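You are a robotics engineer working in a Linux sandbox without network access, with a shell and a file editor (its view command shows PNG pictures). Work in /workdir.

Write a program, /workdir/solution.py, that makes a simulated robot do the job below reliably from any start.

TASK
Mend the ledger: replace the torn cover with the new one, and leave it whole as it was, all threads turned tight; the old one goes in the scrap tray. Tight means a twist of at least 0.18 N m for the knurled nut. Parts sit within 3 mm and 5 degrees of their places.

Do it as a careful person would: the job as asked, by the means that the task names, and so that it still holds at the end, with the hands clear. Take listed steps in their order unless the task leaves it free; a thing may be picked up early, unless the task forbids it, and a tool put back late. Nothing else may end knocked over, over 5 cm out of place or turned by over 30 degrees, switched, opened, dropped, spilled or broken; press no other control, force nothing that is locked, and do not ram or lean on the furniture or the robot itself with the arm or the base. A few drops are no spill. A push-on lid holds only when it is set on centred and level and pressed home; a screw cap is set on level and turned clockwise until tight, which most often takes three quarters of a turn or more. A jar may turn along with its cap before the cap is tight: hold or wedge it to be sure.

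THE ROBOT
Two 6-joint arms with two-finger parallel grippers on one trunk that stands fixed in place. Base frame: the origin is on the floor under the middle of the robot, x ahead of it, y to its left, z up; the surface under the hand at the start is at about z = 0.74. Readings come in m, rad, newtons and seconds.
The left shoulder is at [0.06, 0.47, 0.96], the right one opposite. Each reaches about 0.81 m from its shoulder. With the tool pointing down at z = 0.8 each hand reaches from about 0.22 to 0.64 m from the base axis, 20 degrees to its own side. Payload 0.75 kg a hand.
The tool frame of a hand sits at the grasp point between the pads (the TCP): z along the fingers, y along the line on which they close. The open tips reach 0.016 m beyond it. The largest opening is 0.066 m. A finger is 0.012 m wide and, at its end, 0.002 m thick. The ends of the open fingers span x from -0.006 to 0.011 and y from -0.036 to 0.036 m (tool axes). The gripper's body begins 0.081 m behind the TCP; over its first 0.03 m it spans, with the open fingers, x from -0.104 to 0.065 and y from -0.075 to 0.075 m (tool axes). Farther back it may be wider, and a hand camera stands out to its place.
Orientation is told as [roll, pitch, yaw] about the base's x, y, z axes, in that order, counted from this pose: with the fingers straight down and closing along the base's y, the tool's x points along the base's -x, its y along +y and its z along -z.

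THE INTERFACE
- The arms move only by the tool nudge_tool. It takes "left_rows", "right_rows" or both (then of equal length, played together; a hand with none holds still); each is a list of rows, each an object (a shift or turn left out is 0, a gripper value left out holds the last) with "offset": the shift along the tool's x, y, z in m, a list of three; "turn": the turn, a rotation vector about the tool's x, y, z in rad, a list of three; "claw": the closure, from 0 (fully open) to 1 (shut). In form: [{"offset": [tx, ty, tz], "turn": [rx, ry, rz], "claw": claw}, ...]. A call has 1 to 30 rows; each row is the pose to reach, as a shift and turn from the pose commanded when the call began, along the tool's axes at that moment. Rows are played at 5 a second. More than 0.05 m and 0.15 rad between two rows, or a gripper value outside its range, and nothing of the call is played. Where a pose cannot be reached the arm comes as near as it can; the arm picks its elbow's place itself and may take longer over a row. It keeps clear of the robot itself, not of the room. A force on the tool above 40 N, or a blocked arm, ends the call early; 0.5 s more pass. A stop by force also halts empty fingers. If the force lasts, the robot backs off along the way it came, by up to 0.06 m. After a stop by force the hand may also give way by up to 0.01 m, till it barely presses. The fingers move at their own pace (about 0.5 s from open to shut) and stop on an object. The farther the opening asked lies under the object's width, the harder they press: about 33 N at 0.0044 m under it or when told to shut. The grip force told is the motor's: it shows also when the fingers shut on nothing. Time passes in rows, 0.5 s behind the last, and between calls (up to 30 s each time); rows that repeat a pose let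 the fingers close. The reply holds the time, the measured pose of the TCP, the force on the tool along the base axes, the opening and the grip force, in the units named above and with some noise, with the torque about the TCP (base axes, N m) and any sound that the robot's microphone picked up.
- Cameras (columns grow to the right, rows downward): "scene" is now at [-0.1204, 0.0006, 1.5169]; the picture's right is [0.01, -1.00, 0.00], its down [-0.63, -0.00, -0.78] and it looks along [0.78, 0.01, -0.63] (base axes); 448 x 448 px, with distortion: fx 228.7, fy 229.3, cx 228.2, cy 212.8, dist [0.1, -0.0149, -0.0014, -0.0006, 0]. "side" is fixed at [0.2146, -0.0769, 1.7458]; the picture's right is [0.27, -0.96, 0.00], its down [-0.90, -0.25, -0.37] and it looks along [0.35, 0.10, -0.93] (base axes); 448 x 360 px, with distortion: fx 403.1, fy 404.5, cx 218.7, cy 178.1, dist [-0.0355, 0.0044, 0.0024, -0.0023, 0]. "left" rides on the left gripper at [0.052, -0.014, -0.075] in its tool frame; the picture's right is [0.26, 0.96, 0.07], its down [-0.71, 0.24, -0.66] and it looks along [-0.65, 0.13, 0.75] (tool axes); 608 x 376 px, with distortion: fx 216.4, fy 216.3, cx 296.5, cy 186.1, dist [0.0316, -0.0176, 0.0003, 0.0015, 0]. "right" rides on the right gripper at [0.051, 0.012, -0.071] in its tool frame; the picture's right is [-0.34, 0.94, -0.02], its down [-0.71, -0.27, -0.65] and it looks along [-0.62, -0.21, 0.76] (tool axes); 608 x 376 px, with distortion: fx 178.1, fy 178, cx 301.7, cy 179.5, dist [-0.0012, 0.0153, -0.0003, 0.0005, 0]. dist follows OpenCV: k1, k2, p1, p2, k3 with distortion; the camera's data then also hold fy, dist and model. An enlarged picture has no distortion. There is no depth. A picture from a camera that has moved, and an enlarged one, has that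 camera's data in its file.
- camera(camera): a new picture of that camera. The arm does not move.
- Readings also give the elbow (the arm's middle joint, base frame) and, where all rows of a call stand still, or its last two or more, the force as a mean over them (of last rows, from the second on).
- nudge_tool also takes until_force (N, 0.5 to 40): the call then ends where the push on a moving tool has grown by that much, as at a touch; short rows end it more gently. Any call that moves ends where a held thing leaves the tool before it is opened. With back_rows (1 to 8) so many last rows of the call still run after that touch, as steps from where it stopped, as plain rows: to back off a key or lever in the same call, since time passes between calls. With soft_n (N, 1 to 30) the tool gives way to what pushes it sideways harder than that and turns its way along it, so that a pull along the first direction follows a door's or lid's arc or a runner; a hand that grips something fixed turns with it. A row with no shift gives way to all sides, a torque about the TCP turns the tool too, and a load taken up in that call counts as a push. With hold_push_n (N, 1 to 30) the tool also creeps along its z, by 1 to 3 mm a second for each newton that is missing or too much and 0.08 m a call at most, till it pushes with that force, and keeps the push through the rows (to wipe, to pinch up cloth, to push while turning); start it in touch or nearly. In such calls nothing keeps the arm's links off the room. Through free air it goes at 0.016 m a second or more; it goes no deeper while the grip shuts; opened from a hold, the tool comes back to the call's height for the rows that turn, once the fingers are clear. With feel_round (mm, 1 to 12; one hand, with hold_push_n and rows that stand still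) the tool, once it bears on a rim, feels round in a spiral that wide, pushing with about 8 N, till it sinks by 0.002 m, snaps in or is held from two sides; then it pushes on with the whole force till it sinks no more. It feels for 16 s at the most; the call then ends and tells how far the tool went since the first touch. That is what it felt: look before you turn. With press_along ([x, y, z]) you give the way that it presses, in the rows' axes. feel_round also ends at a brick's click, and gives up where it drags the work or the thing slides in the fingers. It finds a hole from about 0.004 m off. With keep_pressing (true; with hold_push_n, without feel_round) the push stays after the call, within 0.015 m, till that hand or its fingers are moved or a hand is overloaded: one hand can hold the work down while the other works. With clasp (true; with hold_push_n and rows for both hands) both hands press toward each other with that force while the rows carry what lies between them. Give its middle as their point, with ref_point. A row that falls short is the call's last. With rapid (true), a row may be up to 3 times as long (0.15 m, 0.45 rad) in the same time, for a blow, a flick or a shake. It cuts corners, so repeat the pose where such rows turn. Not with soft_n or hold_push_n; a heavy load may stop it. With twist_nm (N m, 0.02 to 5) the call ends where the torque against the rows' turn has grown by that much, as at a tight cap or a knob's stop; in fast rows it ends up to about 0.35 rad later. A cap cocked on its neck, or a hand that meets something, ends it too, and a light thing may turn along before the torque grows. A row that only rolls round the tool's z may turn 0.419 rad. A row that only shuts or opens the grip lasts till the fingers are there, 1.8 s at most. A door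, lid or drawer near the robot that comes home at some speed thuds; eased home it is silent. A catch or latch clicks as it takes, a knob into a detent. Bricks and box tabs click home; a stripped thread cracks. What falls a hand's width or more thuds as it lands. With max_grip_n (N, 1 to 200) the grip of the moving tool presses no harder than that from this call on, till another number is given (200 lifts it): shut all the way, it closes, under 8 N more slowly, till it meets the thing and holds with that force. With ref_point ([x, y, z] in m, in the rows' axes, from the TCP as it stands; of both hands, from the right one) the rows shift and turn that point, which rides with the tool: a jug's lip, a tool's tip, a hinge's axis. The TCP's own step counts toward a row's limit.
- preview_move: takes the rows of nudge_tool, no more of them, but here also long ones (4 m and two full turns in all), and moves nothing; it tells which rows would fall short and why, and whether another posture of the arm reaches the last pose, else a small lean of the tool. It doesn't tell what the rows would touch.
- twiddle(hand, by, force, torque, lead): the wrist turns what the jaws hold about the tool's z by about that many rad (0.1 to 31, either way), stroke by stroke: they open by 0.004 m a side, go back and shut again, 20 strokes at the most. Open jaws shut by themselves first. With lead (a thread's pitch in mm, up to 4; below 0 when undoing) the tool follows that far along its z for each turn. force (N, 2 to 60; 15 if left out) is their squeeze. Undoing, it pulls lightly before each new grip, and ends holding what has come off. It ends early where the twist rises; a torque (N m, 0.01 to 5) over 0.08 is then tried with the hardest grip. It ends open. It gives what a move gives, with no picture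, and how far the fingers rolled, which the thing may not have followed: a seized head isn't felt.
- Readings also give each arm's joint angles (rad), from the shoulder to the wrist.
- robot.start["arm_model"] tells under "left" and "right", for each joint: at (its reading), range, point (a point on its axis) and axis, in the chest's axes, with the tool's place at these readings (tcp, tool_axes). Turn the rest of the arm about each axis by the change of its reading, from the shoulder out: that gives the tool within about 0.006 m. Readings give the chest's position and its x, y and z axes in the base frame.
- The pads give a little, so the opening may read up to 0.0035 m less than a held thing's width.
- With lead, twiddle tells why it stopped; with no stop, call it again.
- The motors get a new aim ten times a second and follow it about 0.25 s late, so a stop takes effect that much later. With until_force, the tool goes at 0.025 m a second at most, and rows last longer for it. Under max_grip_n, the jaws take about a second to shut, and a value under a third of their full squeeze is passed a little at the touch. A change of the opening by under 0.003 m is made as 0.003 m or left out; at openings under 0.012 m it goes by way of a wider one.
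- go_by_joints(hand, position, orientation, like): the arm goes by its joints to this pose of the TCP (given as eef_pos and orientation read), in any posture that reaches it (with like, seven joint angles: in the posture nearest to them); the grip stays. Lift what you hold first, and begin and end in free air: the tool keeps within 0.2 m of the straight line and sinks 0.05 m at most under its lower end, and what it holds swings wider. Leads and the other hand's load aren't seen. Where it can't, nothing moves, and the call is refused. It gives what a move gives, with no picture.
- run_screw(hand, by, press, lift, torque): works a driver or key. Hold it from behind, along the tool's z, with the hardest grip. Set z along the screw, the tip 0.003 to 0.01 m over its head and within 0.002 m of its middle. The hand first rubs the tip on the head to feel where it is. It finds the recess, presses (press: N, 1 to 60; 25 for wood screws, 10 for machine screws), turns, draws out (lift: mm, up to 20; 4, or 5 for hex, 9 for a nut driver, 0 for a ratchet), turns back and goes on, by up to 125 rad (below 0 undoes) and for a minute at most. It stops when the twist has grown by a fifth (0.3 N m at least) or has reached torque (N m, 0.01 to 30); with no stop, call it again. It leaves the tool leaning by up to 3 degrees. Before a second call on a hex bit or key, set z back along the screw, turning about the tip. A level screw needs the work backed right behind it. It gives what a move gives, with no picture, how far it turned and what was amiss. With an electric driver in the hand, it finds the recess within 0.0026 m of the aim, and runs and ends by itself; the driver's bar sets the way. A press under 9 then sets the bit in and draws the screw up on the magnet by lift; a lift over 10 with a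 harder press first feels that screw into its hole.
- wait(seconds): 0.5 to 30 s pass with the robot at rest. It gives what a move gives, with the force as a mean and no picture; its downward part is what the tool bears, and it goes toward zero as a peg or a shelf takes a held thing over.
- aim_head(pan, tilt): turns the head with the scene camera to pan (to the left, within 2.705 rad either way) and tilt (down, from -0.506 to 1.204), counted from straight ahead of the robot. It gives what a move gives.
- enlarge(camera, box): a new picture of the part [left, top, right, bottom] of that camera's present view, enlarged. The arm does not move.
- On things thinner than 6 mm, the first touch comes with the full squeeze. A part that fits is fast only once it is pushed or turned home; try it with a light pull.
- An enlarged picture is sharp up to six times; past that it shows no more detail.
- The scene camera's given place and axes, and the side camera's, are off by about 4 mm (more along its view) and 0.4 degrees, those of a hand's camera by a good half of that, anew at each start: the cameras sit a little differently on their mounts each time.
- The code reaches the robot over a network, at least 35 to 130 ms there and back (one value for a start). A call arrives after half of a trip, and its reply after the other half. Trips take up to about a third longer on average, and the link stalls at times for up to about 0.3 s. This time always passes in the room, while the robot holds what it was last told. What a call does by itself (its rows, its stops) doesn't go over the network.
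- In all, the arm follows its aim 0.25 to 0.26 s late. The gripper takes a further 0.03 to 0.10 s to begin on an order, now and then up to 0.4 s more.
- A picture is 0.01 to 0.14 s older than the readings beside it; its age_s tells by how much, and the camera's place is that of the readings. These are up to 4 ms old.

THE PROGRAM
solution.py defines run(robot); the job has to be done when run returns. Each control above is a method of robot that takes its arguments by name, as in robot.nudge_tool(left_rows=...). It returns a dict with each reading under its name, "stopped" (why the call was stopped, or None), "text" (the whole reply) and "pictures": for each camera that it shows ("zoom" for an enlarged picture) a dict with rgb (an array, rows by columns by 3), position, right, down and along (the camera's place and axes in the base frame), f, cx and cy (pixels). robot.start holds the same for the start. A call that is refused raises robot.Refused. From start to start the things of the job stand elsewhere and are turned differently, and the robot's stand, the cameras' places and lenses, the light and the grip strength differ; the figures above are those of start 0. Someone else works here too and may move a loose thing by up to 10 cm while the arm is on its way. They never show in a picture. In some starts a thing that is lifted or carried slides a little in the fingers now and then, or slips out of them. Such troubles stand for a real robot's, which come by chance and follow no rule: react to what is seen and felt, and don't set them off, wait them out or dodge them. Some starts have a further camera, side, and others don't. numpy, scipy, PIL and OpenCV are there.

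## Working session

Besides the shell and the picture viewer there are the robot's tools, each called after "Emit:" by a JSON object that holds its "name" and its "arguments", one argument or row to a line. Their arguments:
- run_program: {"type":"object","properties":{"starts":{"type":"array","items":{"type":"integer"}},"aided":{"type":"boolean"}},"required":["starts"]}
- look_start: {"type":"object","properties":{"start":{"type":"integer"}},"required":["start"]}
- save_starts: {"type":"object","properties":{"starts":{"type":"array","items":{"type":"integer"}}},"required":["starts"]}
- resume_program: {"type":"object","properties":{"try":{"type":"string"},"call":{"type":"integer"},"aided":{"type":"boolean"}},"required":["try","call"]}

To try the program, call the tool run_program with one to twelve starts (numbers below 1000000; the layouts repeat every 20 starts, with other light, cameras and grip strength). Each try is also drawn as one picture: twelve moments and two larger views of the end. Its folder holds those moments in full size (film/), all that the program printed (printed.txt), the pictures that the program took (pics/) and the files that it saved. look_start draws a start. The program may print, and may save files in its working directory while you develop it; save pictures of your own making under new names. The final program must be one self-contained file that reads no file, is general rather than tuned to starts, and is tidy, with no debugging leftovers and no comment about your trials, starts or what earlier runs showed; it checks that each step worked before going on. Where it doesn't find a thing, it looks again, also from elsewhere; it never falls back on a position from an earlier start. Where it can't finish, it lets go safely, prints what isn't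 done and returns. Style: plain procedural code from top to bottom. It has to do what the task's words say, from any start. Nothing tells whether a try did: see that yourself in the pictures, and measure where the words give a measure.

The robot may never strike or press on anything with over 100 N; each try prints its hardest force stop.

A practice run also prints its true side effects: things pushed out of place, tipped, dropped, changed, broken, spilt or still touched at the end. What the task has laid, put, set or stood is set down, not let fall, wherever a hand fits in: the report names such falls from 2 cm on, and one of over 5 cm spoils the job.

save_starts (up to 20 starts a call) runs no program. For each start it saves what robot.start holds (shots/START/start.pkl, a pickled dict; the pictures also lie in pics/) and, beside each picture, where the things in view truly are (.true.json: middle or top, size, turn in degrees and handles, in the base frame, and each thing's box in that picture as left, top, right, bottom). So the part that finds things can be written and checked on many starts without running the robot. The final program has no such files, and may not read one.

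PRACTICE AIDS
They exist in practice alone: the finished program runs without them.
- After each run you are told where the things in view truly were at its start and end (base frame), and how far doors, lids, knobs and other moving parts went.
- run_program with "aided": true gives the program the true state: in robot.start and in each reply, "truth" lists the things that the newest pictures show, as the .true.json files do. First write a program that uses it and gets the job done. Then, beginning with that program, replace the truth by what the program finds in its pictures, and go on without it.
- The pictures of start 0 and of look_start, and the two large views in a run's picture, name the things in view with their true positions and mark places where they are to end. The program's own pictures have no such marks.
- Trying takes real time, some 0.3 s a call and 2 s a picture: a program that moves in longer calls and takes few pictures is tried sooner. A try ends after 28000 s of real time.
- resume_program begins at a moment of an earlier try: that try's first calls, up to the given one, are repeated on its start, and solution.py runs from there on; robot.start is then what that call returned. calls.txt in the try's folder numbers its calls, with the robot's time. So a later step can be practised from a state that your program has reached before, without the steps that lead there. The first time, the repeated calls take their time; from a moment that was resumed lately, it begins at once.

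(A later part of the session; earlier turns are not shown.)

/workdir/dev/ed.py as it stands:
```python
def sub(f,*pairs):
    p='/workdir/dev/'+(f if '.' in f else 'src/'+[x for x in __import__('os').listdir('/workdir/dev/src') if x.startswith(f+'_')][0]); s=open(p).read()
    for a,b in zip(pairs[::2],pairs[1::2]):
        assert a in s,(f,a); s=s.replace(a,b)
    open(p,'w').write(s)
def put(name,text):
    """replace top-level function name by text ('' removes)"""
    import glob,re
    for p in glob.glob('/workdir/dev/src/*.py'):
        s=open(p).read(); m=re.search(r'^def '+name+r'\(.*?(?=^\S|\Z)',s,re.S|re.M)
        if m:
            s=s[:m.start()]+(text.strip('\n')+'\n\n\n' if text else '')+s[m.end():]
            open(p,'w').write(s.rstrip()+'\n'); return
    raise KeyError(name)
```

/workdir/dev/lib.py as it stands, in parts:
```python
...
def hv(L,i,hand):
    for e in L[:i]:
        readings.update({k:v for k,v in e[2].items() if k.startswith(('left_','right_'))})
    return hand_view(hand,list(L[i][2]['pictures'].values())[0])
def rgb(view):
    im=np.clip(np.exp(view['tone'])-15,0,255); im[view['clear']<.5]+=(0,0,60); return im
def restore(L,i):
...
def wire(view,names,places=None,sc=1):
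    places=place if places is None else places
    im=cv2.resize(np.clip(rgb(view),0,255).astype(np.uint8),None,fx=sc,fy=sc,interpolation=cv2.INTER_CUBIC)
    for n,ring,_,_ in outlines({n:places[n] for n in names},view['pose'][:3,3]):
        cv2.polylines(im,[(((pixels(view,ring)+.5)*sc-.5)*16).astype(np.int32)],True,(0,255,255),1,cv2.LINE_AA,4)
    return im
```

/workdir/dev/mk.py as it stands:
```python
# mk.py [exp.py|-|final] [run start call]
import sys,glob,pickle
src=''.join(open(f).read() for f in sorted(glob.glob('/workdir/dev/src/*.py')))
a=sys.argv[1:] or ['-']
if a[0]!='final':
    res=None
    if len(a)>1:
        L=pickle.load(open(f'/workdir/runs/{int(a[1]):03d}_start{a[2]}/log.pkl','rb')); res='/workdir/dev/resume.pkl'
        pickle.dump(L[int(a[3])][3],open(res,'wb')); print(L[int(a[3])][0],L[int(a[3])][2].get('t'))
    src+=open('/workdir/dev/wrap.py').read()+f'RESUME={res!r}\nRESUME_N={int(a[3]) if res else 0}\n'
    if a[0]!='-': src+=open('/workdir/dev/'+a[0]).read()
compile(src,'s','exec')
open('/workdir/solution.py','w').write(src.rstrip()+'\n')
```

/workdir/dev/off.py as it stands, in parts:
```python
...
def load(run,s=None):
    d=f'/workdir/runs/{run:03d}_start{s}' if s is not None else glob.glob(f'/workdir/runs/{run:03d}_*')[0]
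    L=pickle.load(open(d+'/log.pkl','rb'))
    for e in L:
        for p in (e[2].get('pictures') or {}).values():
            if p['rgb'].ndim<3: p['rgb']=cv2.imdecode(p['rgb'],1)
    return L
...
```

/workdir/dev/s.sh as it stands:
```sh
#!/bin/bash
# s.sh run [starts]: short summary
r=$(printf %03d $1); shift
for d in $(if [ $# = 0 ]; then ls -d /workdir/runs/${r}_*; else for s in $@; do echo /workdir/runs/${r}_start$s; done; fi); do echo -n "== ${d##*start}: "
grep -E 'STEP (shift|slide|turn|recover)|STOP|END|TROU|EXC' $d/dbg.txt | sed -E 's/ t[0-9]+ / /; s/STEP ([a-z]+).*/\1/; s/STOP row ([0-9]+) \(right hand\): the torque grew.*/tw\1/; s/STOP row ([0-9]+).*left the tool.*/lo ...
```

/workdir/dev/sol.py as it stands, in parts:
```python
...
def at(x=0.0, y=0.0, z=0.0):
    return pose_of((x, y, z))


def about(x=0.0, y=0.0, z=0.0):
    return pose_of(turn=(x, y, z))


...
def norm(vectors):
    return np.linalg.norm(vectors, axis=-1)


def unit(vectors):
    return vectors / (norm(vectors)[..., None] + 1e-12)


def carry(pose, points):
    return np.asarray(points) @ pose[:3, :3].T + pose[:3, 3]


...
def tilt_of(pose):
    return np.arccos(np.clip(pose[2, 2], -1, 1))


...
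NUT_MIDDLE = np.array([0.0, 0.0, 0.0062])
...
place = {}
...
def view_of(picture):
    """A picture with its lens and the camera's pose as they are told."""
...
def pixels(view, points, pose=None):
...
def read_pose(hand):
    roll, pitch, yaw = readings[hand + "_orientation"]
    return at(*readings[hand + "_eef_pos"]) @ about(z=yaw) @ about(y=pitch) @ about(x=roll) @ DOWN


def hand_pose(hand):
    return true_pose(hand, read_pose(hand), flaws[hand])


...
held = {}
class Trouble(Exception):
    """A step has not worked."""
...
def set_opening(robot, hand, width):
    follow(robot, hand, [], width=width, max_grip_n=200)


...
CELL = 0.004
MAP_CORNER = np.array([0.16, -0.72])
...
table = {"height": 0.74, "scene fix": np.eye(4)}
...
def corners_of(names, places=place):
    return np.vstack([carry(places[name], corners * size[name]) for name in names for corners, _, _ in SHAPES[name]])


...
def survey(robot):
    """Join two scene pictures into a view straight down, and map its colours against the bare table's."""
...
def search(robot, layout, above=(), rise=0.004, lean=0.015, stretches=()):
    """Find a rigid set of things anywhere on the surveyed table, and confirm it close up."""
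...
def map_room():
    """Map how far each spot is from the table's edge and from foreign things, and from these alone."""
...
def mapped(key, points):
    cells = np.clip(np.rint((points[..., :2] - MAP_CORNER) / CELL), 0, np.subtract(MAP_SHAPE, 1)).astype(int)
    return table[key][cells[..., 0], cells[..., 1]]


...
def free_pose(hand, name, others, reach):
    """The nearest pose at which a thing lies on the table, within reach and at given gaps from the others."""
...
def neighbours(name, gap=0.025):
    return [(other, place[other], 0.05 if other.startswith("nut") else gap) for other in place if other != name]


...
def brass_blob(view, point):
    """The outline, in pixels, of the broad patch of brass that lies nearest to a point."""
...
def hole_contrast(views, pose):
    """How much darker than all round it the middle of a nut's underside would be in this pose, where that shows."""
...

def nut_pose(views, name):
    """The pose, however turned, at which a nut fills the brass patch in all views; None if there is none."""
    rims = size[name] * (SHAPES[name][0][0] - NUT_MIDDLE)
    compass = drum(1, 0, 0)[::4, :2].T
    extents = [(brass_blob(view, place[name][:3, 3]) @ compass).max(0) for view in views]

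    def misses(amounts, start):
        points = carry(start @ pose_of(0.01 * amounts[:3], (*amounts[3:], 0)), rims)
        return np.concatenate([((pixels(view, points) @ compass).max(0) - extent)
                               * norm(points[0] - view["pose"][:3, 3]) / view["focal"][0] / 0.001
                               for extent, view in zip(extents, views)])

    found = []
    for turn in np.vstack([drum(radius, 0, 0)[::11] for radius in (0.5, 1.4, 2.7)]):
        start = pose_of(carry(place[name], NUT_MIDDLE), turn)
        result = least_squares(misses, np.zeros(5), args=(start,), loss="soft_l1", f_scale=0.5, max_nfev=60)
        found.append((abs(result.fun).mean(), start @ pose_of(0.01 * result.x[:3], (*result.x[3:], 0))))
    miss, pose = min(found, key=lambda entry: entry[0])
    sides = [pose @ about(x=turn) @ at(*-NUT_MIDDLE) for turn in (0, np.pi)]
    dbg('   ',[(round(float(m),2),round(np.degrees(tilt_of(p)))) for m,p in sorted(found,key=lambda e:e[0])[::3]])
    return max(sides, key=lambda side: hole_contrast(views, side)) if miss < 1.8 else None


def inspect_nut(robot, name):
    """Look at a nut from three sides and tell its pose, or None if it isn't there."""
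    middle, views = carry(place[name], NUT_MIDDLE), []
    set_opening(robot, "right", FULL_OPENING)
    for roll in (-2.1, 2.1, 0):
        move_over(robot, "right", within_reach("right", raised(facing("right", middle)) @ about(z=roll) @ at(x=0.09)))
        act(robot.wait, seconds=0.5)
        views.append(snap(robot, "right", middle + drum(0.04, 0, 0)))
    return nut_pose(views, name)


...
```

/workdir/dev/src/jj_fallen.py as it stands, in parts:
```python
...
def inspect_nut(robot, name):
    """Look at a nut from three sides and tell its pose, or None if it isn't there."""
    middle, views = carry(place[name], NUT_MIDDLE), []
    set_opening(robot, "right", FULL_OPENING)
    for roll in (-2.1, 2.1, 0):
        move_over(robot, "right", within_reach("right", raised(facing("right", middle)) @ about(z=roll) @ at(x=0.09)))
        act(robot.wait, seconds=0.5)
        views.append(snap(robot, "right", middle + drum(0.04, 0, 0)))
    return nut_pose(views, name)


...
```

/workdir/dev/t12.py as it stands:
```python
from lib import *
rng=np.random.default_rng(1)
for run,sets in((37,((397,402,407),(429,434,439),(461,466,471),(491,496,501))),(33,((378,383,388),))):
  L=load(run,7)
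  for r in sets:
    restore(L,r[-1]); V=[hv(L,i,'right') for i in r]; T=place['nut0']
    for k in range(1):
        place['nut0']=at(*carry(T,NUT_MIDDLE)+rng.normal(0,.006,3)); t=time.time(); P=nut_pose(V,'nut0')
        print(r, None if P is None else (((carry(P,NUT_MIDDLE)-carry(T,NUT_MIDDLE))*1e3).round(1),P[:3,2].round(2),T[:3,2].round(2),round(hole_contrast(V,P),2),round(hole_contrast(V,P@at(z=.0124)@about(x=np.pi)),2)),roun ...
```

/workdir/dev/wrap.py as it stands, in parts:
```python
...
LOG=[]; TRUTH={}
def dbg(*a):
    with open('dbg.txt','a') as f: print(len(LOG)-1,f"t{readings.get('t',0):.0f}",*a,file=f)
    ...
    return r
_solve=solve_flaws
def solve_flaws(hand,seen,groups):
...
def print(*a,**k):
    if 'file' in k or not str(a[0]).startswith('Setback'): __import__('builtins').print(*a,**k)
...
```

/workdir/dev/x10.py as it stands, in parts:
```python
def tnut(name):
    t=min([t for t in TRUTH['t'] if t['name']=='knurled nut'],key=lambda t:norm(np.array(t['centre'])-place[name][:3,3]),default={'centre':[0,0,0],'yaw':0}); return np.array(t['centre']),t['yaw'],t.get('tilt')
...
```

```bash
cd /workdir/dev; grep -v ' fit ' ../runs/038_start7/dbg.txt | cut -c1-200
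```

```text
376 t509 RES dropped nut0
388 t514 STEP recover_nut nut0
402 t538     [(0.84, 171), (0.86, 73), (0.87, 11), (0.88, 5), (0.94, 78), (0.99, 115)]
402 t538 RES inspect (array([ 0.3816, -0.2056,  0.7967]), 9) true [ 0.397 -0.213  0.791] 140.0 26
402 t538 STEP turn_nut_up nut0
428 t567 STEP recover_nut nut0
443 t591     [(0.57, 180), (0.57, 179), (0.63, 16), (0.63, 161), (0.77, 73), (0.79, 107)]
443 t591 RES inspect (array([ 0.4446, -0.35  ,  0.7441]), 0) true [ 0.457 -0.356  0.738] 118.0 0
454 t611 RES dropped nut1
465 t615 STEP recover_nut nut1
478 t636     [(1.69, 109), (1.91, 87), (2.16, 72), (2.42, 176), (2.55, 164), (2.64, 19)]
478 t636 RES inspect (array([ 0.5076, -0.0794,  0.7795]), 109) true [ 0.523 -0.086  0.774] -78.0 0
478 t636 STEP turn_nut_up nut1
507 t676 STEP recover_nut nut1
521 t700     [(1.67, 135), (1.75, 99), (1.79, 141), (1.82, 136), (1.89, 62), (1.94, 81)]
521 t700 RES inspect (array([ 0.5039, -0.2846,  0.7469]), 135) true [ 0.516 -0.291  0.738] 163.0 180
521 t700 STEP turn_nut_up nut1
548 t734 STEP recover_nut nut1
561 t756     [(1.64, 141), (1.73, 41), (1.75, 99), (1.8, 172), (1.89, 176), (1.93, 25)]
561 t756 RES inspect (array([ 0.5423, -0.3309,  0.7471]), 141) true [ 0.554 -0.337  0.738] -107.0 180
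561 t756 STEP turn_nut_up nut1
585 t790 STEP recover_nut nut1
598 t812     [(1.58, 135), (1.69, 40), (1.7, 41), (1.71, 99), (1.81, 97), (1.87, 172)]
598 t812 RES inspect (array([ 0.5465, -0.3331,  0.7471]), 135) true [ 0.558 -0.34   0.738] 154.0 180
598 t812 STEP turn_nut_up nut1
624 t844 STEP recover_nut nut1
638 t868     [(1.61, 134), (1.71, 42), (1.72, 99), (1.73, 136), (1.83, 80), (1.89, 18)]
638 t868 RES inspect (array([ 0.5544, -0.3286,  0.7469]), 134) true [ 0.566 -0.335  0.738] -111.0 180
638 t868 STEP turn_nut_up nut1
654 t898 END real 275 cpu 41
```

```bash
cd /workdir/dev; cat > t13.py <<'E'
from lib import *
sol.dbg=lambda *a:None
run,s=int(sys.argv[1]),int(sys.argv[2]); L=load(run,s)
idx=[i for i,e in enumerate(L) if e[2].get('who','').endswith('inspect_nut>snap')]
rows=[]
for k in map(int,sys.argv[3:]):
    r=idx[3*k:3*k+3]; restore(L,r[-1]-1); name=sorted(in_doubt)[-1]; V=[hv(L,i,'right') for i in r]; P=nut_pose(V,name); ims=[]
    for v in V:
        im=wire(v,[name],{name:P}) if P is not None else np.clip(rgb(v),0,255).astype(np.uint8).copy()
        cv2.polylines(im,[brass_blob(v,place[name][:3,3]).astype(np.int32)],True,(255,0,255),1); ims.append(cv2.resize(im,(420,260),interpolation=cv2.INTER_AREA))
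    rows.append(np.hstack(ims))
cv2.imwrite('/workdir/pics/a.png',np.vstack(rows)[...,::-1])
E
python t13.py 38 7 0 2 3 4
```

```text
(no output)
```

View /workdir/pics/a.png

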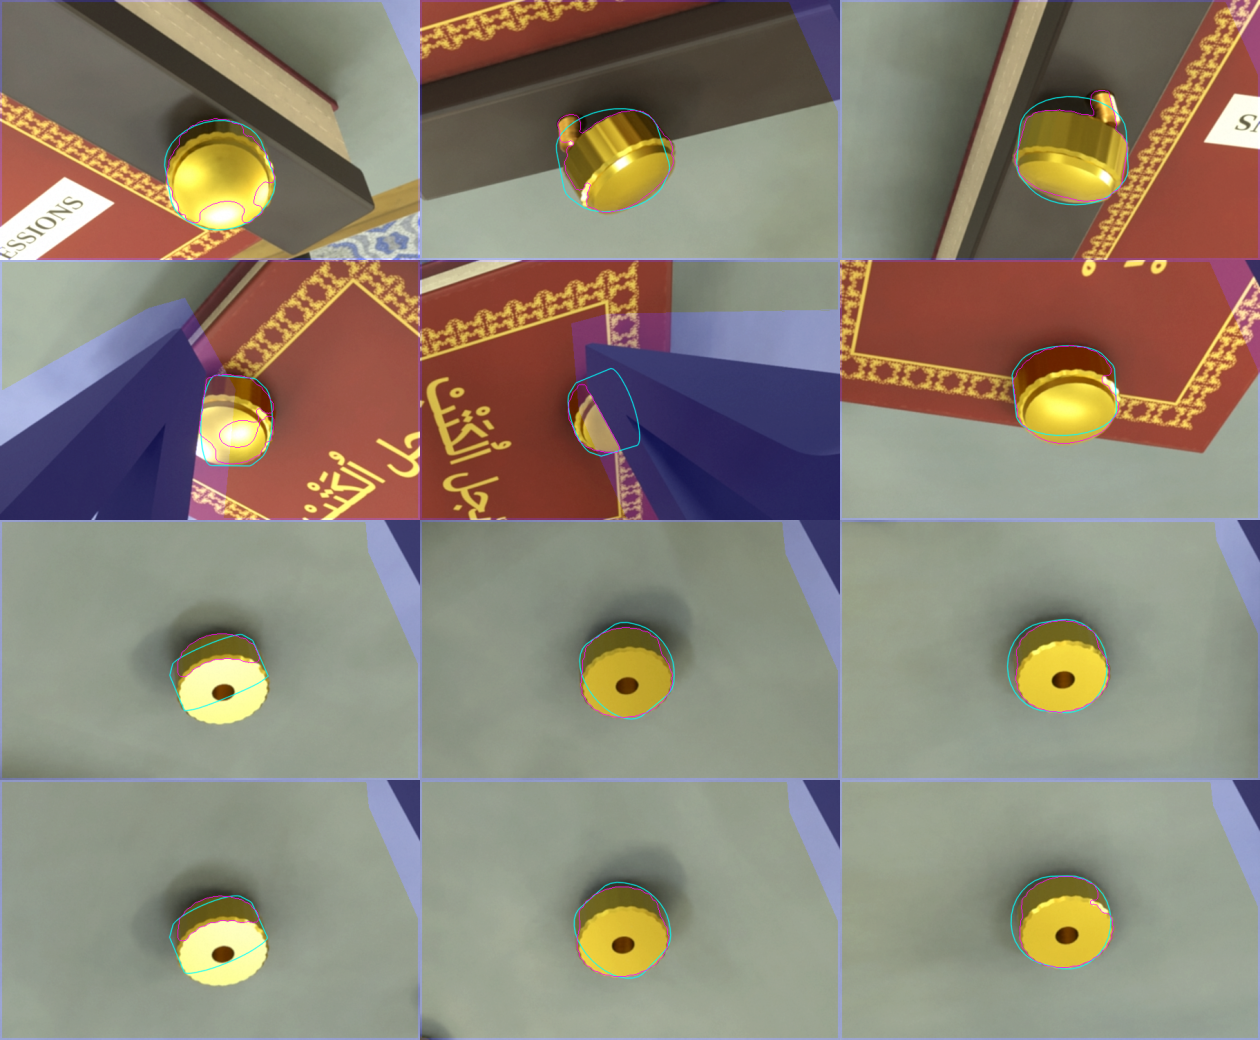

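```bash
cd /workdir/dev; python - <<'E'
from ed import *
put('brass_blob','''
def brass_flux(view, point):
    """A patch of a view round a point, whose sum over a figure tells how much of its outline has brass inside."""
    yellow = cv2.GaussianBlur(view["tone"] @ np.float32([0.1, 0.9, -1]), (0, 0), 2)
    slopes = np.array(np.gradient(yellow))
    down, across = slopes * view["clear"] / (np.hypot(*slopes) + 0.015)
    return cv2.getRectSubPix(-np.gradient(down)[0] - np.gradient(across)[1], (361, 361), pixels(view, point).tolist())


def match_figure(view, flux, corners, point):
    """How well the figure of some corners matches near its expected place, and the sight line on which it does."""
    ring = cv2.convexHull(np.int32(16 * (pixels(view, corners) - pixels(view, point) + 100)))
    figure = cv2.fillConvexPoly(np.zeros((201, 201), np.float32), ring, 1, shift=4)
    _, best, _, spot = cv2.minMaxLoc(cv2.matchTemplate(flux, figure, cv2.TM_CCORR))
    sight = (pixels(view, point) + spot - 80 - view["middle"]) / view["focal"]
    return 16 * best / cv2.arcLength(ring, True), unit(view["pose"][:3, :3] @ (*sight, 1))
''')
put('nut_pose','''
def nut_pose(views, name):
    """The pose, however turned, at which a nut's outline shows in all views; None if there is none."""
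    middle = carry(place[name], NUT_MIDDLE)
    fluxes = [brass_flux(view, middle) for view in views]
    found = []
    for k, tilt in enumerate(np.arccos(np.linspace(1, -1, 300))):
        turn = about(z=2.4 * k) @ about(y=tilt)
        corners = corners_of([name], {name: at(*middle) @ turn @ at(*-NUT_MIDDLE)})
        scores, sights = zip(*(match_figure(view, flux, corners, middle) for view, flux in zip(views, fluxes)))
        found.append((np.mean(scores) + 0.015 * (np.sin(tilt) < 0.01), turn, sights))
    score, turn, sights = max(found, key=lambda entry: entry[0])
    dbg('   ',[(round(float(m),3),round(np.degrees(tilt_of(p)))) for m,p,_ in sorted(found,key=lambda e:-e[0])[:5]+[found[0],found[-1]]])
    flats = [np.eye(3) - np.outer(sight, sight) for sight in sights]
    middle = np.linalg.solve(sum(flats), sum(flat @ view["pose"][:3, 3] for flat, view in zip(flats, views)))
    sides = [at(*middle) @ turn @ about(x=flip) @ at(*-NUT_MIDDLE) for flip in (0, np.pi)]
    return max(sides, key=lambda side: hole_contrast(views, side)) if score > 0.4 else None
''')
sub('jj','(-2.1, 2.1, 0)','(-1.5, 0, 1.5)')
E
cat > t13.py <<'E'
from lib import *
sol.dbg=print
run,s=int(sys.argv[1]),int(sys.argv[2]); L=load(run,s)
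idx=[i for i,e in enumerate(L) if e[2].get('who','').endswith('inspect_nut>snap')]
rows=[]
for k in map(int,sys.argv[3:]):
    r=idx[3*k:3*k+3]; restore(L,r[-1]-1); name=sorted(in_doubt)[-1]; V=[hv(L,i,'right') for i in r]; t=time.time(); P=nut_pose(V,name); ims=[]
    if P is not None: print(k,carry(P,NUT_MIDDLE),round(np.degrees(tilt_of(P))),round(float(hole_contrast(V,P)),2),round(float(hole_contrast(V,P@at(z=.0124)@about(x=np.pi))),2),round(time.time()-t,1))
    for v in V:
        im=wire(v,[name],{name:P}) if P is not None else np.clip(rgb(v),0,255).astype(np.uint8).copy()
        ims.append(cv2.resize(im[38:338,154:454],(200,200),interpolation=cv2.INTER_AREA))
    rows.append(np.vstack(ims))
cv2.imwrite('/workdir/pics/a.png',np.hstack(rows)[...,::-1])
E
python t13.py 38 7 0 1 2 3 4 5; sed -i 's/^rng=/sol.dbg=print\nrng=/' t12.py; python t12.py
```

```text
    [(0.741, 148), (0.721, 34), (0.718, 24), (0.714, 159), (0.689, 28), (0.585, 0), (0.578, 180)]
0 [ 0.3833 -0.2063  0.7983] 32 0.12 -0.05 2.6
    [(0.85, 180), (0.836, 0), (0.829, 173), (0.82, 7), (0.797, 171), (0.836, 0), (0.85, 180)]
1 [ 0.4445 -0.35    0.7445] 0 0.12 -0.09 2.7
    [(0.514, 180), (0.508, 0), (0.495, 173), (0.491, 7), (0.485, 16), (0.508, 0), (0.514, 180)]
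2 [ 0.5087 -0.0787  0.78  ] 0 0.12 -0.08 2.6
    [(0.864, 180), (0.85, 0), (0.839, 173), (0.83, 7), (0.815, 171), (0.85, 0), (0.864, 180)]
3 [ 0.5033 -0.2842  0.7481] 180 1.3 0.12 2.5
    [(0.86, 180), (0.848, 0), (0.839, 173), (0.83, 7), (0.811, 9), (0.848, 0), (0.86, 180)]
4 [ 0.5417 -0.3304  0.7483] 180 1.3 0.12 2.5
    [(0.857, 180), (0.844, 0), (0.829, 173), (0.825, 7), (0.811, 9), (0.844, 0), (0.857, 180)]
5 [ 0.5459 -0.3328  0.7483] 180 1.21 0.12 2.5
    [(0.749, 146), (0.746, 41), (0.745, 147), (0.744, 141), (0.742, 42), (0.72, 0), (0.73, 180)]
(397, 402, 407) (array([-0.1, -1. ,  3.3]), array([ 0.1 , -0.55,  0.83]), array([0., 0., 1.]), 0.12, np.float32(-0.24)) 2.4
    [(0.724, 124), (0.721, 138), (0.718, 131), (0.717, 49), (0.713, 142), (0.683, 0), (0.686, 180)]
(429, 434, 439) (array([ 1. , -1.2,  4.8]), array([ 0.61, -0.56,  0.57]), array([ 0., -0., -1.]), 0.12, np.float32(-0.06)) 2.3
    [(0.598, 81), (0.579, 86), (0.578, 101), (0.566, 79), (0.555, 99), (0.424, 0), (0.422, 180)]
(461, 466, 471) (array([-1.6, -1.2,  2.9]), array([0.68, 0.71, 0.16]), array([0.76, 0.65, 0.  ]), 0.12, np.float32(-0.03)) 2.4
    [(0.713, 142), (0.693, 151), (0.69, 37), (0.689, 49), (0.689, 146), (0.628, 0), (0.641, 180)]
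(491, 496, 501) (array([-1. , -0.3,  2.2]), array([-0.62,  0.05,  0.79]), array([0., 0., 1.]), 0.12, np.float32(-0.05)) 2.4
    [(0.787, 20), (0.785, 158), (0.785, 28), (0.782, 164), (0.781, 13), (0.773, 0), (0.778, 180)]
(378, 383, 388) (array([-0. , -0.5,  0.8]), array([-0.32,  0.13,  0.94]), array([0., 0., 1.]), 0.12, np.float32(-0.17)) 2.3
```

View /workdir/pics/a.png

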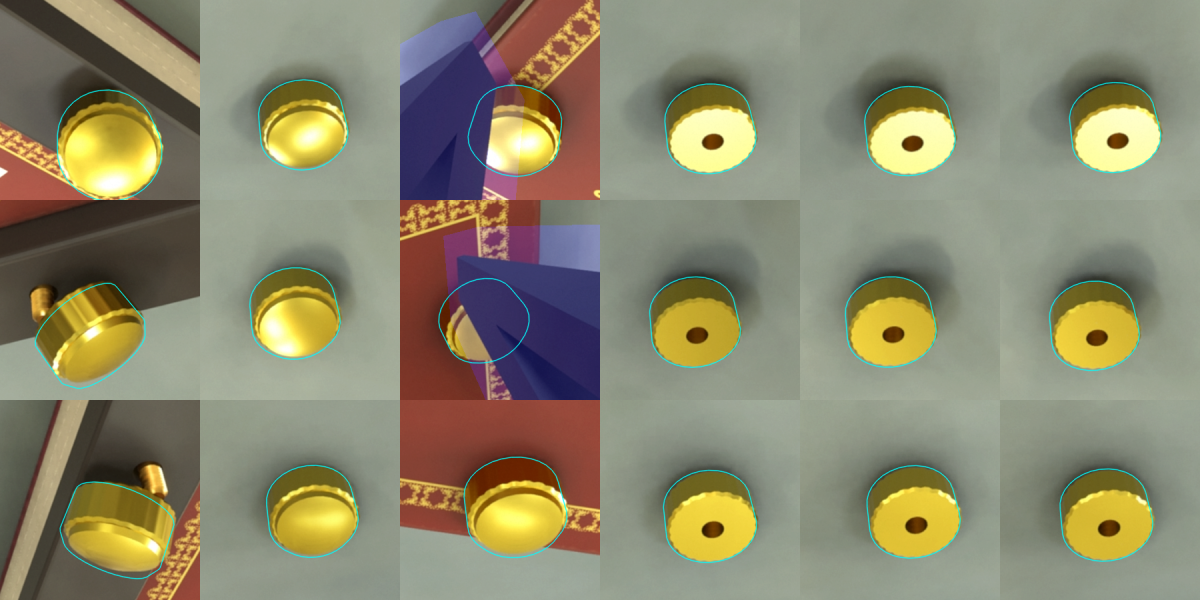

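```bash
cd /workdir/dev; python - <<'E'
from ed import *
sub('jj','def nut_pose(views, name):','def nut_pose(views, name, middle):','''    middle = carry(place[name], NUT_MIDDLE)
    fluxes''','''    fluxes''','0.015 * (np.sin','0.04 * (np.sin',
'''    dbg('   ',[(round(float(m),3),round(np.degrees(tilt_of(p)))) for m,p,_ in sorted(found,key=lambda e:-e[0])[:5]+[found[0],found[-1]]])
''','','"""The pose, however turned, at which a nut\'s outline shows in all views; None if there is none."""','"""The pose, however turned, at which a nut\'s outline shows best in all views, and how well."""',
'hole_contrast(views, side)) if score > 0.4 else None','hole_contrast(views, side)), score',
'''    return nut_pose(views, name)
''','''    rough, _ = nut_pose(views, name, middle)
    if norm(rough[:3, 3] - middle) > 0.04:
        return None
    pose, score = nut_pose(views, name, carry(rough, NUT_MIDDLE))
    return pose if score > 0.42 else None
''')
sub('wrap.py','_solve=solve_flaws','''def tnut(c):
    t=min([t for t in TRUTH.get('t',[]) if t['name']=='knurled nut'],key=lambda t:norm(np.array(t['centre'])-c),default={'centre':[0,0,0]}); return np.array(t['centre']),t.get('tilt')
_np=nut_pose
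def nut_pose(views,name,middle):
    P,s=_np(views,name,middle); dbg('POSE',name,carry(P,NUT_MIDDLE),round(np.degrees(tilt_of(P))),round(s,2),'true',*tnut(middle)); return P,s
_solve=solve_flaws''')
sub('t13.py','P=nut_pose(V,name)','P,_=nut_pose(V,name,carry(place[name],NUT_MIDDLE)); P,_=nut_pose(V,name,carry(P,NUT_MIDDLE))')
E
cat > x11.py <<'E'
_gl=glide; DONE=set()
def glide(robot,hand,*poses,**k):
    who=_sys._getframe(1).f_code.co_name; rng=np.random.default_rng(len(LOG))
    if who in('unscrew','set_nut_on') and (who,held['right'][0]) not in DONE:
        DONE.add((who,held['right'][0]))
        _gl(robot,hand,at(*rng.normal(0,.003,2),rng.uniform(.025,.05) if who=='unscrew' else -.015)@hand_pose(hand),pace=.008)
        set_opening(robot,hand,.04); dbg('RES dropped'); raise Trouble('injected')
    return _gl(robot,hand,*poses,**k)
E
python mk.py x11.py
```

```text
(no output)
```

Emit:
{"name": "run_program", "arguments": {
  "starts": [18,26,29,33],
  "aided": true
}}

```text
start 18: the program ran to its end; ended at 1676 s after 1176 calls; force stops 0; side effects: none; picture: runs/039_start18/film.png
truly, at the start (base frame, m): back board middle [0.478, -0.204, 0.763], turned -116.0 degrees; page section middle [0.477, -0.206, 0.744], turned -116.0 degrees; page section middle [0.477, -0.205, 0.753], turned -116.0 degrees; page section middle [0.477, -0.205, 0.762], turned -116.0 degrees; new cover middle [0.51, -0.333, 0.74], turned -120.0 degrees; knurled nut middle [0.395, -0.233, 0.792], turned -116.0 degrees; knurled nut middle [0.507, -0.286, 0.793], turned 131.0 degrees; torn cover middle [0.478, -0.203, 0.774], turned -116.0 degrees; scrap tray top [0.465, 0.159, 0.736], turned -119.0 degrees; scrap tray middle [0.465, 0.159, 0.749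], turned -119.0 degrees; partition middle [0.474, -0.743, 0.815], turned -96.0 degrees
truly, at the end (base frame, m): back board middle [0.462, -0.209, 0.76], turned -121.0 degrees; page section middle [0.462, -0.211, 0.74], turned -121.0 degrees; page section middle [0.462, -0.211, 0.749], turned -121.0 degrees; page section middle [0.462, -0.211, 0.758], turned -121.0 degrees; new cover middle [0.462, -0.21, 0.771], turned -120.0 degrees; knurled nut middle [0.377, -0.232, 0.786], turned -130.0 degrees; knurled nut middle [0.484, -0.295, 0.786], turned 139.0 degrees; torn cover middle [0.464, 0.156, 0.744], turned 60.0 degrees; scrap tray top [0.465, 0.159, 0.736], turned -119.0 degrees; guide card middle [0.402, 0.512, 0.787], turned -96.0 degrees; guide card middle [0.406, 0.549, 0.787], turned -96.0 degrees; guide card middle [0.409, 0.586, 0.787], turned -96.0 degrees; guide card middle [0.413, 0.624, 0.787], turned -96.0 degrees; guide card middle [0.417, 0.661, 0.787], turned -96.0 degrees; guide stand middle [0.413, 0.625, 0.745], turned -96.0 degrees; guide card middle [0.42, 0.698, 0.787], turned -96.0 degrees

start 26: the program ran to its end; ended at 1704 s after 1219 calls; force stops 1, the hardest at 49 N; side effects: none; picture: runs/039_start26/film.png
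truly, at the start (base frame, m): back board middle [0.437, -0.03, 0.778], turned -74.0 degrees; page section middle [0.438, -0.032, 0.758], turned -74.0 degrees; page section middle [0.438, -0.032, 0.767], turned -74.0 degrees; new cover middle [0.434, -0.175, 0.755], turned -75.0 degrees; knurled nut middle [0.395, -0.107, 0.807], turned -34.0 degrees; knurled nut middle [0.514, -0.073, 0.806], turned 74.0 degrees; torn cover middle [0.437, -0.03, 0.789], turned -74.0 degrees; scrap tray top [0.567, 0.321, 0.751], turned -100.0 degrees; scrap tray middle [0.567, 0.321, 0.764], turned -100.0 degrees
truly, at the end (base frame, m): back board middle [0.439, -0.031, 0.776], turned -74.0 degrees; page section middle [0.439, -0.032, 0.756], turned -74.0 degrees; page section middle [0.439, -0.032, 0.765], turned -74.0 degrees; page section middle [0.439, -0.032, 0.774], turned -74.0 degrees; new cover middle [0.438, -0.031, 0.786], turned -74.0 degrees; knurled nut middle [0.397, -0.109, 0.802], turned -131.0 degrees; knurled nut middle [0.516, -0.074, 0.802], turned -39.0 degrees; torn cover middle [0.569, 0.315, 0.759], turned 81.0 degrees; scrap tray top [0.567, 0.321, 0.751], turned -100.0 degrees; guide card middle [0.445, 0.643, 0.804], turned -95.0 degrees; partition middle [0.523, -0.61, 0.829], turned -95.0 degrees; guide card middle [0.448, 0.682, 0.804], turned -95.0 degrees; grooved shelf middle [0.352, -0.702, 0.768], turned -102.0 degrees; guide card middle [0.451, 0.721, 0.804], turned -95.0 degrees; partition middle [0.568, -0.614, 0.829], turned -95.0 degrees; guide card middle [0.455, 0.759, 0.804], turned -95.0 degrees

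start 29: the program ran to its end; ended at 1807 s after 1273 calls; force stops 0; side effects: none; picture: runs/039_start29/film.png
truly, at the start (base frame, m): back board middle [0.47, -0.127, 0.763], turned -96.0 degrees; page section middle [0.47, -0.128, 0.744], turned -96.0 degrees; page section middle [0.47, -0.128, 0.753], turned -96.0 degrees; page section middle [0.47, -0.128, 0.761], turned -96.0 degrees; new cover middle [0.444, -0.33, 0.743], turned -79.0 degrees; knurled nut middle [0.403, -0.183, 0.789], turned -96.0 degrees; knurled nut middle [0.525, -0.195, 0.789], turned -96.0 degrees; torn cover middle [0.47, -0.127, 0.774], turned -96.0 degrees; scrap tray top [0.535, 0.224, 0.739], turned -70.0 degrees
truly, at the end (base frame, m): back board middle [0.458, -0.144, 0.763], turned -100.0 degrees; page section middle [0.458, -0.145, 0.744], turned -100.0 degrees; page section middle [0.458, -0.145, 0.753], turned -100.0 degrees; page section middle [0.458, -0.145, 0.761], turned -100.0 degrees; new cover middle [0.458, -0.144, 0.774], turned -100.0 degrees; knurled nut middle [0.387, -0.195, 0.789], turned 18.0 degrees; knurled nut middle [0.508, -0.217, 0.789], turned 61.0 degrees; torn cover middle [0.536, 0.221, 0.747], turned 110.0 degrees; scrap tray top [0.535, 0.224, 0.739], turned -70.0 degrees; guide card middle [0.412, 0.599, 0.793], turned -89.0 degrees; guide card middle [0.412, 0.638, 0.793], turned -89.0 degrees; guide card middle [0.411, 0.677, 0.793], turned -89.0 degrees; guide card middle [0.41, 0.716, 0.793], turned -89.0 degrees; guide card middle [0.41, 0.755, 0.793], turned -89.0 degrees; guide stand middle [0.41, 0.716, 0.749], turned -89.0 degrees; grooved shelf middle [0.45, -0.713, 0.754], turned -98.0 degrees

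start 33: the program ran to its end; ended at 1463 s after 1073 calls; force stops 0; side effects: none; picture: runs/039_start33/film.png
truly, at the start (base frame, m): back board middle [0.421, -0.034, 0.772], turned -76.0 degrees; page section middle [0.422, -0.035, 0.752], turned -76.0 degrees; page section middle [0.422, -0.035, 0.761], turned -76.0 degrees; page section middle [0.422, -0.035, 0.77], turned -76.0 degrees; new cover middle [0.56, -0.306, 0.752], turned -76.0 degrees; knurled nut middle [0.376, -0.11, 0.798], turned -76.0 degrees; knurled nut middle [0.497, -0.081, 0.799], turned 78.0 degrees; torn cover middle [0.421, -0.034, 0.783], turned -76.0 degrees; scrap tray top [0.407, 0.254, 0.747], turned -88.0 degrees; scrap tray middle [0.407, 0.254, 0.76], turned -88.0 degrees
truly, at the end (base frame, m): back board middle [0.425, -0.035, 0.772], turned -77.0 degrees; page section middle [0.425, -0.037, 0.752], turned -76.0 degrees; page section middle [0.425, -0.037, 0.761], turned -76.0 degrees; page section middle [0.425, -0.037, 0.77], turned -76.0 degrees; new cover middle [0.425, -0.036, 0.783], turned -76.0 degrees; knurled nut middle [0.379, -0.111, 0.798], turned -116.0 degrees; knurled nut middle [0.501, -0.082, 0.798], turned 131.0 degrees; torn cover middle [0.408, 0.251, 0.755], turned 92.0 degrees; scrap tray top [0.407, 0.253, 0.747], turned -88.0 degrees; guide card middle [0.289, 0.517, 0.793], turned -115.0 degrees; guide card middle [0.304, 0.547, 0.793], turned -115.0 degrees; guide card middle [0.318, 0.577, 0.793], turned -115.0 degrees; guide card middle [0.332, 0.607, 0.793], turned -115.0 degrees; guide card middle [0.346, 0.638, 0.793], turned -115.0 degrees; guide stand middle [0.332, 0.608, 0.756], turned -115.0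 degrees; guide card middle [0.36, 0.668, 0.793], turned -115.0 degrees
```

```bash
cd /workdir/dev; ./s.sh 39; for s in 18 26 29 33; do echo $s; grep POSE ../runs/039_start$s/dbg.txt | tac | awk '!s[$1]++' | tac | cut -d' ' -f1,4-; done
```

```text
== 18: 95 slide|190 T:take_nut_off>unscrew>glide|203 recover|324 T:take_nut_off>unscrew>glide|339 recover|354 turn|383 recover|520 T:put_nut_on>set_nut_on>glide|531 recover|546 turn|573 recover|588 turn|612 recover|895 T:put_nut_on>set_nut_on>glide|906 recover|1176 END real 1559 cpu 110|
== 26: 90 slide|112 shift|199 T:take_nut_off>unscrew>glide|211 recover|226 turn|238 T:move_over>glide>glide|257 recover|347 T:take_nut_off>unscrew>glide|359 recover|374 turn|401 recover|407 STOP ght hand): the force on the tool passed its limit at 49 N (the readings are from after the stop).|418 recover|552 T:put_nut_on>set_nut_on>glide|563 recover|578 turn|602 recover|843 T:put_nut_on>set_nut_on>glide|854 recover|868 turn|894 recover|909 turn|934 recover|949 turn|973 recover|1190 shift|1216 END real 1500 cpu 112|
== 29: 156 T:take_nut_off>unscrew>glide|168 recover|183 turn|208 recover|223 turn|250 recover|265 turn|292 recover|377 T:take_nut_off>unscrew>glide|389 recover|403 turn|427 recover|460 lost10|460 T:lift_cover>glide>glide|580 lost6|580 T:move_over>glide>glide|591 recover|622 T:put_nut_on>set_nut_on>glide|633 recover|648 turn|671 recover|933 T:put_nut_on>set_nut_on>glide|944 recover|958 turn|984 recover|998 turn|1021 recover|1104 T:put_nut_on>reach_nut>look|1115 recover|1272 END real 1505 cpu 115|
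== 33: 90 shift|176 T:take_nut_off>unscrew>glide|188 recover|304 T:take_nut_off>unscrew>glide|316 recover|331 turn|355 recover|494 T:put_nut_on>set_nut_on>glide|505 recover|520 turn|543 recover|781 T:put_nut_on>set_nut_on>glide|792 recover|807 turn|832 recover|1048 shift|1073 END real 1383 cpu 84|
18
218 nut0 [ 0.3862 -0.2315  0.7966] 0 0.71 true [ 0.391 -0.235  0.793] 0
354 nut1 [ 0.4985 -0.2823  0.7951] 41 0.52 true [ 0.504 -0.285  0.792] 33
398 nut1 [ 0.2888 -0.5755  0.7423] 0 0.81 true [ 0.293 -0.58   0.739] 0
546 nut0 [ 0.43   -0.2237  0.7814] 180 0.63 true [ 0.435 -0.227  0.774] 180
588 nut0 [ 0.3685 -0.4006  0.7497] 81 0.66 true [ 0.374 -0.403  0.745] 90
627 nut0 [ 0.3612 -0.4033  0.7424] 0 0.82 true [ 0.365 -0.407  0.739] 0
921 nut1 [ 0.6066 -0.3107  0.7431] 0 0.82 true [ 0.611 -0.315  0.739] 0
26
226 nut0 [ 0.3547 -0.1285  0.7989] 36 0.67 true [ 0.342 -0.128  0.807] 29
272 nut0 [ 0.3792 -0.4455  0.7477] 0 0.84 true [ 0.367 -0.445  0.755] 0
374 nut1 [ 0.476  -0.1703  0.7541] 89 0.7 true [ 0.465 -0.167  0.761] 90
433 nut1 [ 0.6007 -0.4658  0.7465] 0 0.83 true [ 0.589 -0.465  0.755] 0
578 nut0 [ 0.3816 -0.0634  0.7886] 91 0.68 true [ 0.368 -0.064  0.796] 90
617 nut0 [ 0.3742 -0.2834  0.7474] 0 0.84 true [ 0.362 -0.282  0.755] 0
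868 nut1 [ 0.4751 -0.1301  0.7984] 39 0.69 true [ 0.461 -0.13   0.808] 35
909 nut1 [ 0.4435 -0.3199  0.751 ] 180 0.82 true [ 0.431 -0.319  0.755] 180
949 nut1 [ 0.4516 -0.3123  0.7552] 89 0.7 true [ 0.44  -0.309  0.761] 90
988 nut1 [ 0.4537 -0.3013  0.7471] 0 0.84 true [ 0.441 -0.3    0.755] 0
29
183 nut0 [ 0.4267 -0.2403  0.7536] 93 0.72 true [ 0.416 -0.24   0.749] 90
223 nut0 [ 0.5275 -0.5171  0.7512] 180 0.82 true [ 0.523 -0.515  0.746] 144
265 nut0 [ 0.5397 -0.508   0.7543] 86 0.68 true [ 0.531 -0.508  0.748] 90
307 nut0 [ 0.546  -0.5148  0.7476] 0 0.83 true [ 0.536 -0.516  0.743] 0
403 nut1 [ 0.5839 -0.2616  0.7459] 0 0.82 true [ 0.575 -0.262  0.743] 0
442 nut1 [ 0.4663 -0.5264  0.7478] 0 0.82 true [ 0.457 -0.527  0.743] 0
606 nut0 [ 0.5453 -0.5141  0.7475] 0 0.82 true [ 0.536 -0.515  0.743] 0
648 nut0 [ 0.448  -0.1535  0.7872] 99 0.69 true [ 0.438 -0.157  0.783] 90
686 nut0 [ 0.4085 -0.3468  0.7465] 0 0.83 true [ 0.399 -0.348  0.743] 0
958 nut1 [ 0.5696 -0.2013  0.7954] 180 0.79 true [ 0.56  -0.202  0.789] 180
998 nut1 [ 0.5755 -0.3054  0.754 ] 89 0.7 true [ 0.567 -0.305  0.749] 90
1035 nut1 [ 0.5761 -0.3689  0.7465] 0 0.83 true [ 0.567 -0.37   0.743] 0
1129 nut1 [ 0.5205 -0.2117  0.794 ] 0 0.78 true [ 0.511 -0.213  0.791] 0
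33
203 nut0 [ 0.3537 -0.1222  0.8   ] 0 0.82 true [ 0.343 -0.124  0.805] 0
331 nut1 [ 0.4028 -0.2108  0.7464] 0 0.86 true [ 0.392 -0.212  0.751] 0
370 nut1 [ 0.3823 -0.5098  0.7475] 0 0.85 true [ 0.371 -0.51   0.751] 0
520 nut0 [ 0.4111 -0.075   0.7818] 0 0.85 true [ 0.4   -0.077  0.786] 0
557 nut0 [ 0.5115 -0.2836  0.747 ] 0 0.86 true [ 0.5   -0.285  0.751] 0
807 nut1 [ 0.4918 -0.1063  0.789 ] 43 0.73 true [ 0.481 -0.106  0.793] 41
846 nut1 [ 0.5597 -0.285   0.7471] 0 0.87 true [ 0.548 -0.286  0.751] 0
```

```bash
cd /workdir/dev; grep -E '^(238|407) ' ../runs/039_start26/dbg.txt | cut -c1-250; python v.py 39 26 235 240 | cut -c1-150;  python v.py 39 26 405 409 | cut -c1-150; grep -E '^(110[2-4]) ' ../runs/039_start29/dbg.txt | cut -c1-200; python - <<'E'
from lib import *
import re
L=load(39,26); print(re.search('.*out of reach.*',L[238][2]['text']).group(0),L[238][2]['right_joint angles'],L[237][2]['right_joint angles'])
restore(L,407); print(L[407][1],L[407][2]['right_orientation'])
a=cv2.imread(glob.glob('/workdir/runs/039_start29/fits/1104*')[0])
p=[e for e in L[:400] if e[0]=='camera' and 'scene' in e[2]['pictures']][-1][2]['pictures']['scene']; im=p['rgb'] if p['rgb'].ndim==3 else cv2.imdecode(p['rgb'],1)
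im=im[...,::-1].copy(); cv2.circle(im,tuple(pixels(view_of({**p,'rgb':im}),read_pose('right')[:3,3]).astype(int)),3,(0,0,255),1)
cv2.imwrite('/workdir/pics/a.png',np.hstack([a,cv2.resize(im[130:255,248:448],(601,376),interpolation=cv2.INTER_CUBIC)]))
E
```

```text
238 t325 TROUBLE the right hand falls short of its aim attempt>take_nut_off>recover_nut>turn_nut_up>lay_aside>move_over>glide>glide
407 t578 STOP ght hand): the force on the tool passed its limit at 49 N (the readings are from after the stop).
235 glide>glide r [ 354.9 -126.4  887.8] F [ 0  0 -7] Mz 0.01 w 25.4 
    235 TRUE back [410 -55 776 -89   0] new  [ 435 -302  756  -83    0] knur [ 339 -128  885    0   28] knur [ 473 -118  802    0    0] torn [409 -55 
236 turn_nut_up>travel r [ 356.3 -125.6  886.5] F [6 8 0] Mz -0.01 w 25.4 
237 glide>glide r [ 190.7 -187.3  849.7] F [12  6  5] Mz 0.1 w 25.4 
    237 TRUE knur [ 178 -185  846    0   54]
238 glide>travel r [ 190.6 -187.2  850.2] F [-1 -2  1] Mz 0.01 w 25.4 
239 let_go>set_opening l [ 281.9  516.3 1040.8] F [2 1 0] Mz 0.07 w 47.0 
240 regain>travel r [ 190.6 -187.2  850.2] F [ 0 -3  2] Mz 0.03 w 25.4 
    405 TRUE back [410 -56 776 -90   0] new  [ 435 -302  756  -83    0] knur [ 367 -445  755    0    0] knur [ 589 -465  755    0    0] torn [410 -55 
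407 move_over>travel r [ 576.9 -514.1  848.7] F [-4  0  0] Mz 0.07 w 65.9 STOP
408 let_go>set_opening l [ 281.9  516.9 1039.9] F [-5  0 -4] Mz -0.01 w 47.0 
409 let_go>set_opening l [ 282.   517.  1039.8] F [-5  0 -4] Mz -0.05 w 47.0 
1104 t1591   fit ledger+ 0.41 116 d [-1.3  0.4  0. ] [-0.1 -0.  -0.7] -> [ 458.2 -203.2  739. ] -8.7 0.3
1104 t1591   fit ledger+ 0.39 116 d [-1.3  0.5 -0. ] [-0.1 -0.  -0.7] -> [ 458.2 -203.2  739. ] -8.7 0.3
1104 t1591 TROUBLE the ledger isn't where it was attempt>put_nut_on>reach_nut>lookTraceback (most recent call last):
  File "<stdin>", line 3, in <module>
AttributeError: 'NoneType' object has no attribute 'group'
```

View /workdir/pics/a.png

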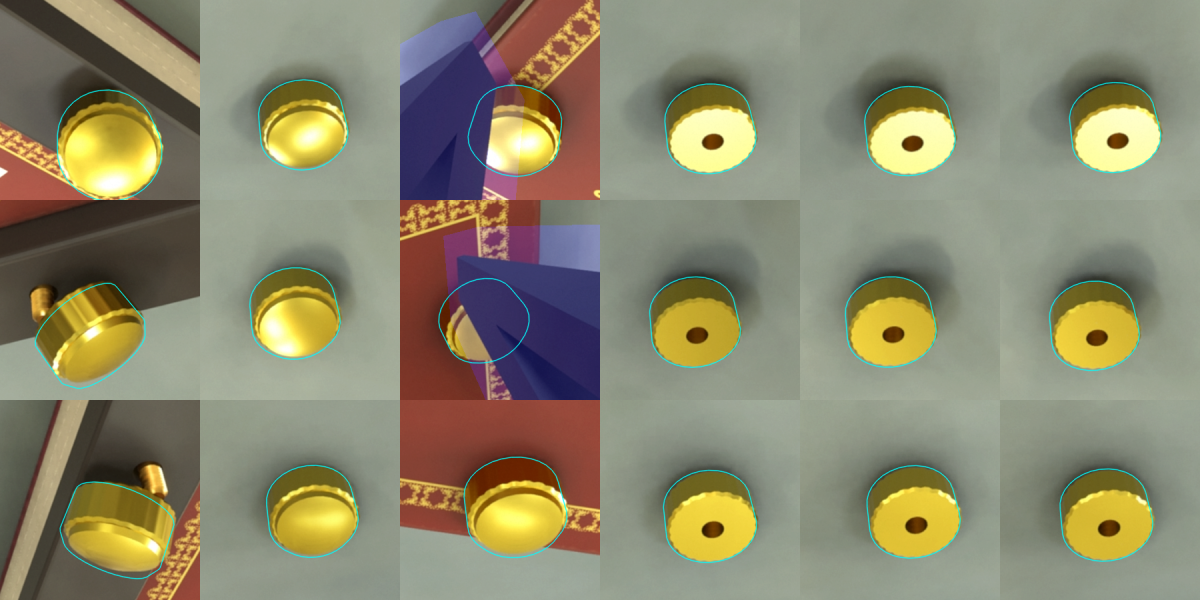

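```bash
cd /workdir/dev; cat >> lib.py <<'E'
class Replay:
    def __init__(s,L,i): s.L=L; s.i=i
    def __getattr__(s,n):
        def f(**k):
            s.i+=1; assert s.L[s.i-1][0]==n; return s.L[s.i-1][2]
        return f
def room_of(L,which=-1):
    i=[i for i,e in enumerate(L) if e[0]=='camera' and e[2].get('who','').endswith('make_room>take_stock>overview>survey>snap')][which]
    restore(L,i-1); survey(Replay(L,i))
    while 'make_room>take_stock' in L[i+1][2].get('who',''): i+=1
    restore(L,i); map_room()
def room_pic(marks=()):
    im=np.clip(np.exp(table['map'])*140,0,255).astype(np.uint8)
    for key,lim,col in(('top',.5,(255,255,0)),('room',.06,(0,255,0)),('headroom',.1,(0,0,255)),('headroom',.002,(255,0,255))):
        cv2.drawContours(im,cv2.findContours(np.uint8(table[key]>lim),cv2.RETR_LIST,1)[0],-1,col,1)
    for m in marks: cv2.circle(im,tuple(((m[:2]-MAP_CORNER)/CELL).astype(int)[::-1]),3,(255,0,0),-1)
    return im[::-1,::-1]
E
python - <<'E'
from lib import *
import re
L=load(39,26); print(re.search('.*out of reach.*',L[237][2]['text']).group(0),L[237][2]['right_joint angles'])
room_of(L); restore(L,236); p=free_pose('right','nut0',neighbours('nut0',.13),.53)[:3,3]; print(p,mapped('room',p),mapped('headroom',p))
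restore(L,407); print(L[407][1],L[407][2]['right_orientation'],mapped('headroom',place['nut1'][:3,3]))
a=cv2.imread(glob.glob('/workdir/runs/039_start29/fits/1104*')[0])
cv2.imwrite('/workdir/pics/a.png',np.hstack([a,cv2.resize(room_pic([p,hand_pose('right')[:3,3],place['nut1'][:3,3]])[...,::-1],(752,376),interpolation=cv2.INTER_CUBIC)]))
E
```

```text
right hand out of reach, approached as far as the arm can: row 15 (row 15: the arm would meet the robot's body; short by 0.007 m and 0.017 rad) [1.014, -0.098, 0.0, 2.525, 0.651, 0.384, -1.052]
[ 0.1714 -0.1847  0.7394] 0.0 0.42441556
{'hand': 'right', 'position': [0.5107221885678708, -0.46646706792246695, 0.8874610688664528], 'orientation': [0.0539387717514869, -0.02145455832162546, -0.061370656770905835]} [0.009, -0.05, 0.707] 0.076000005
```

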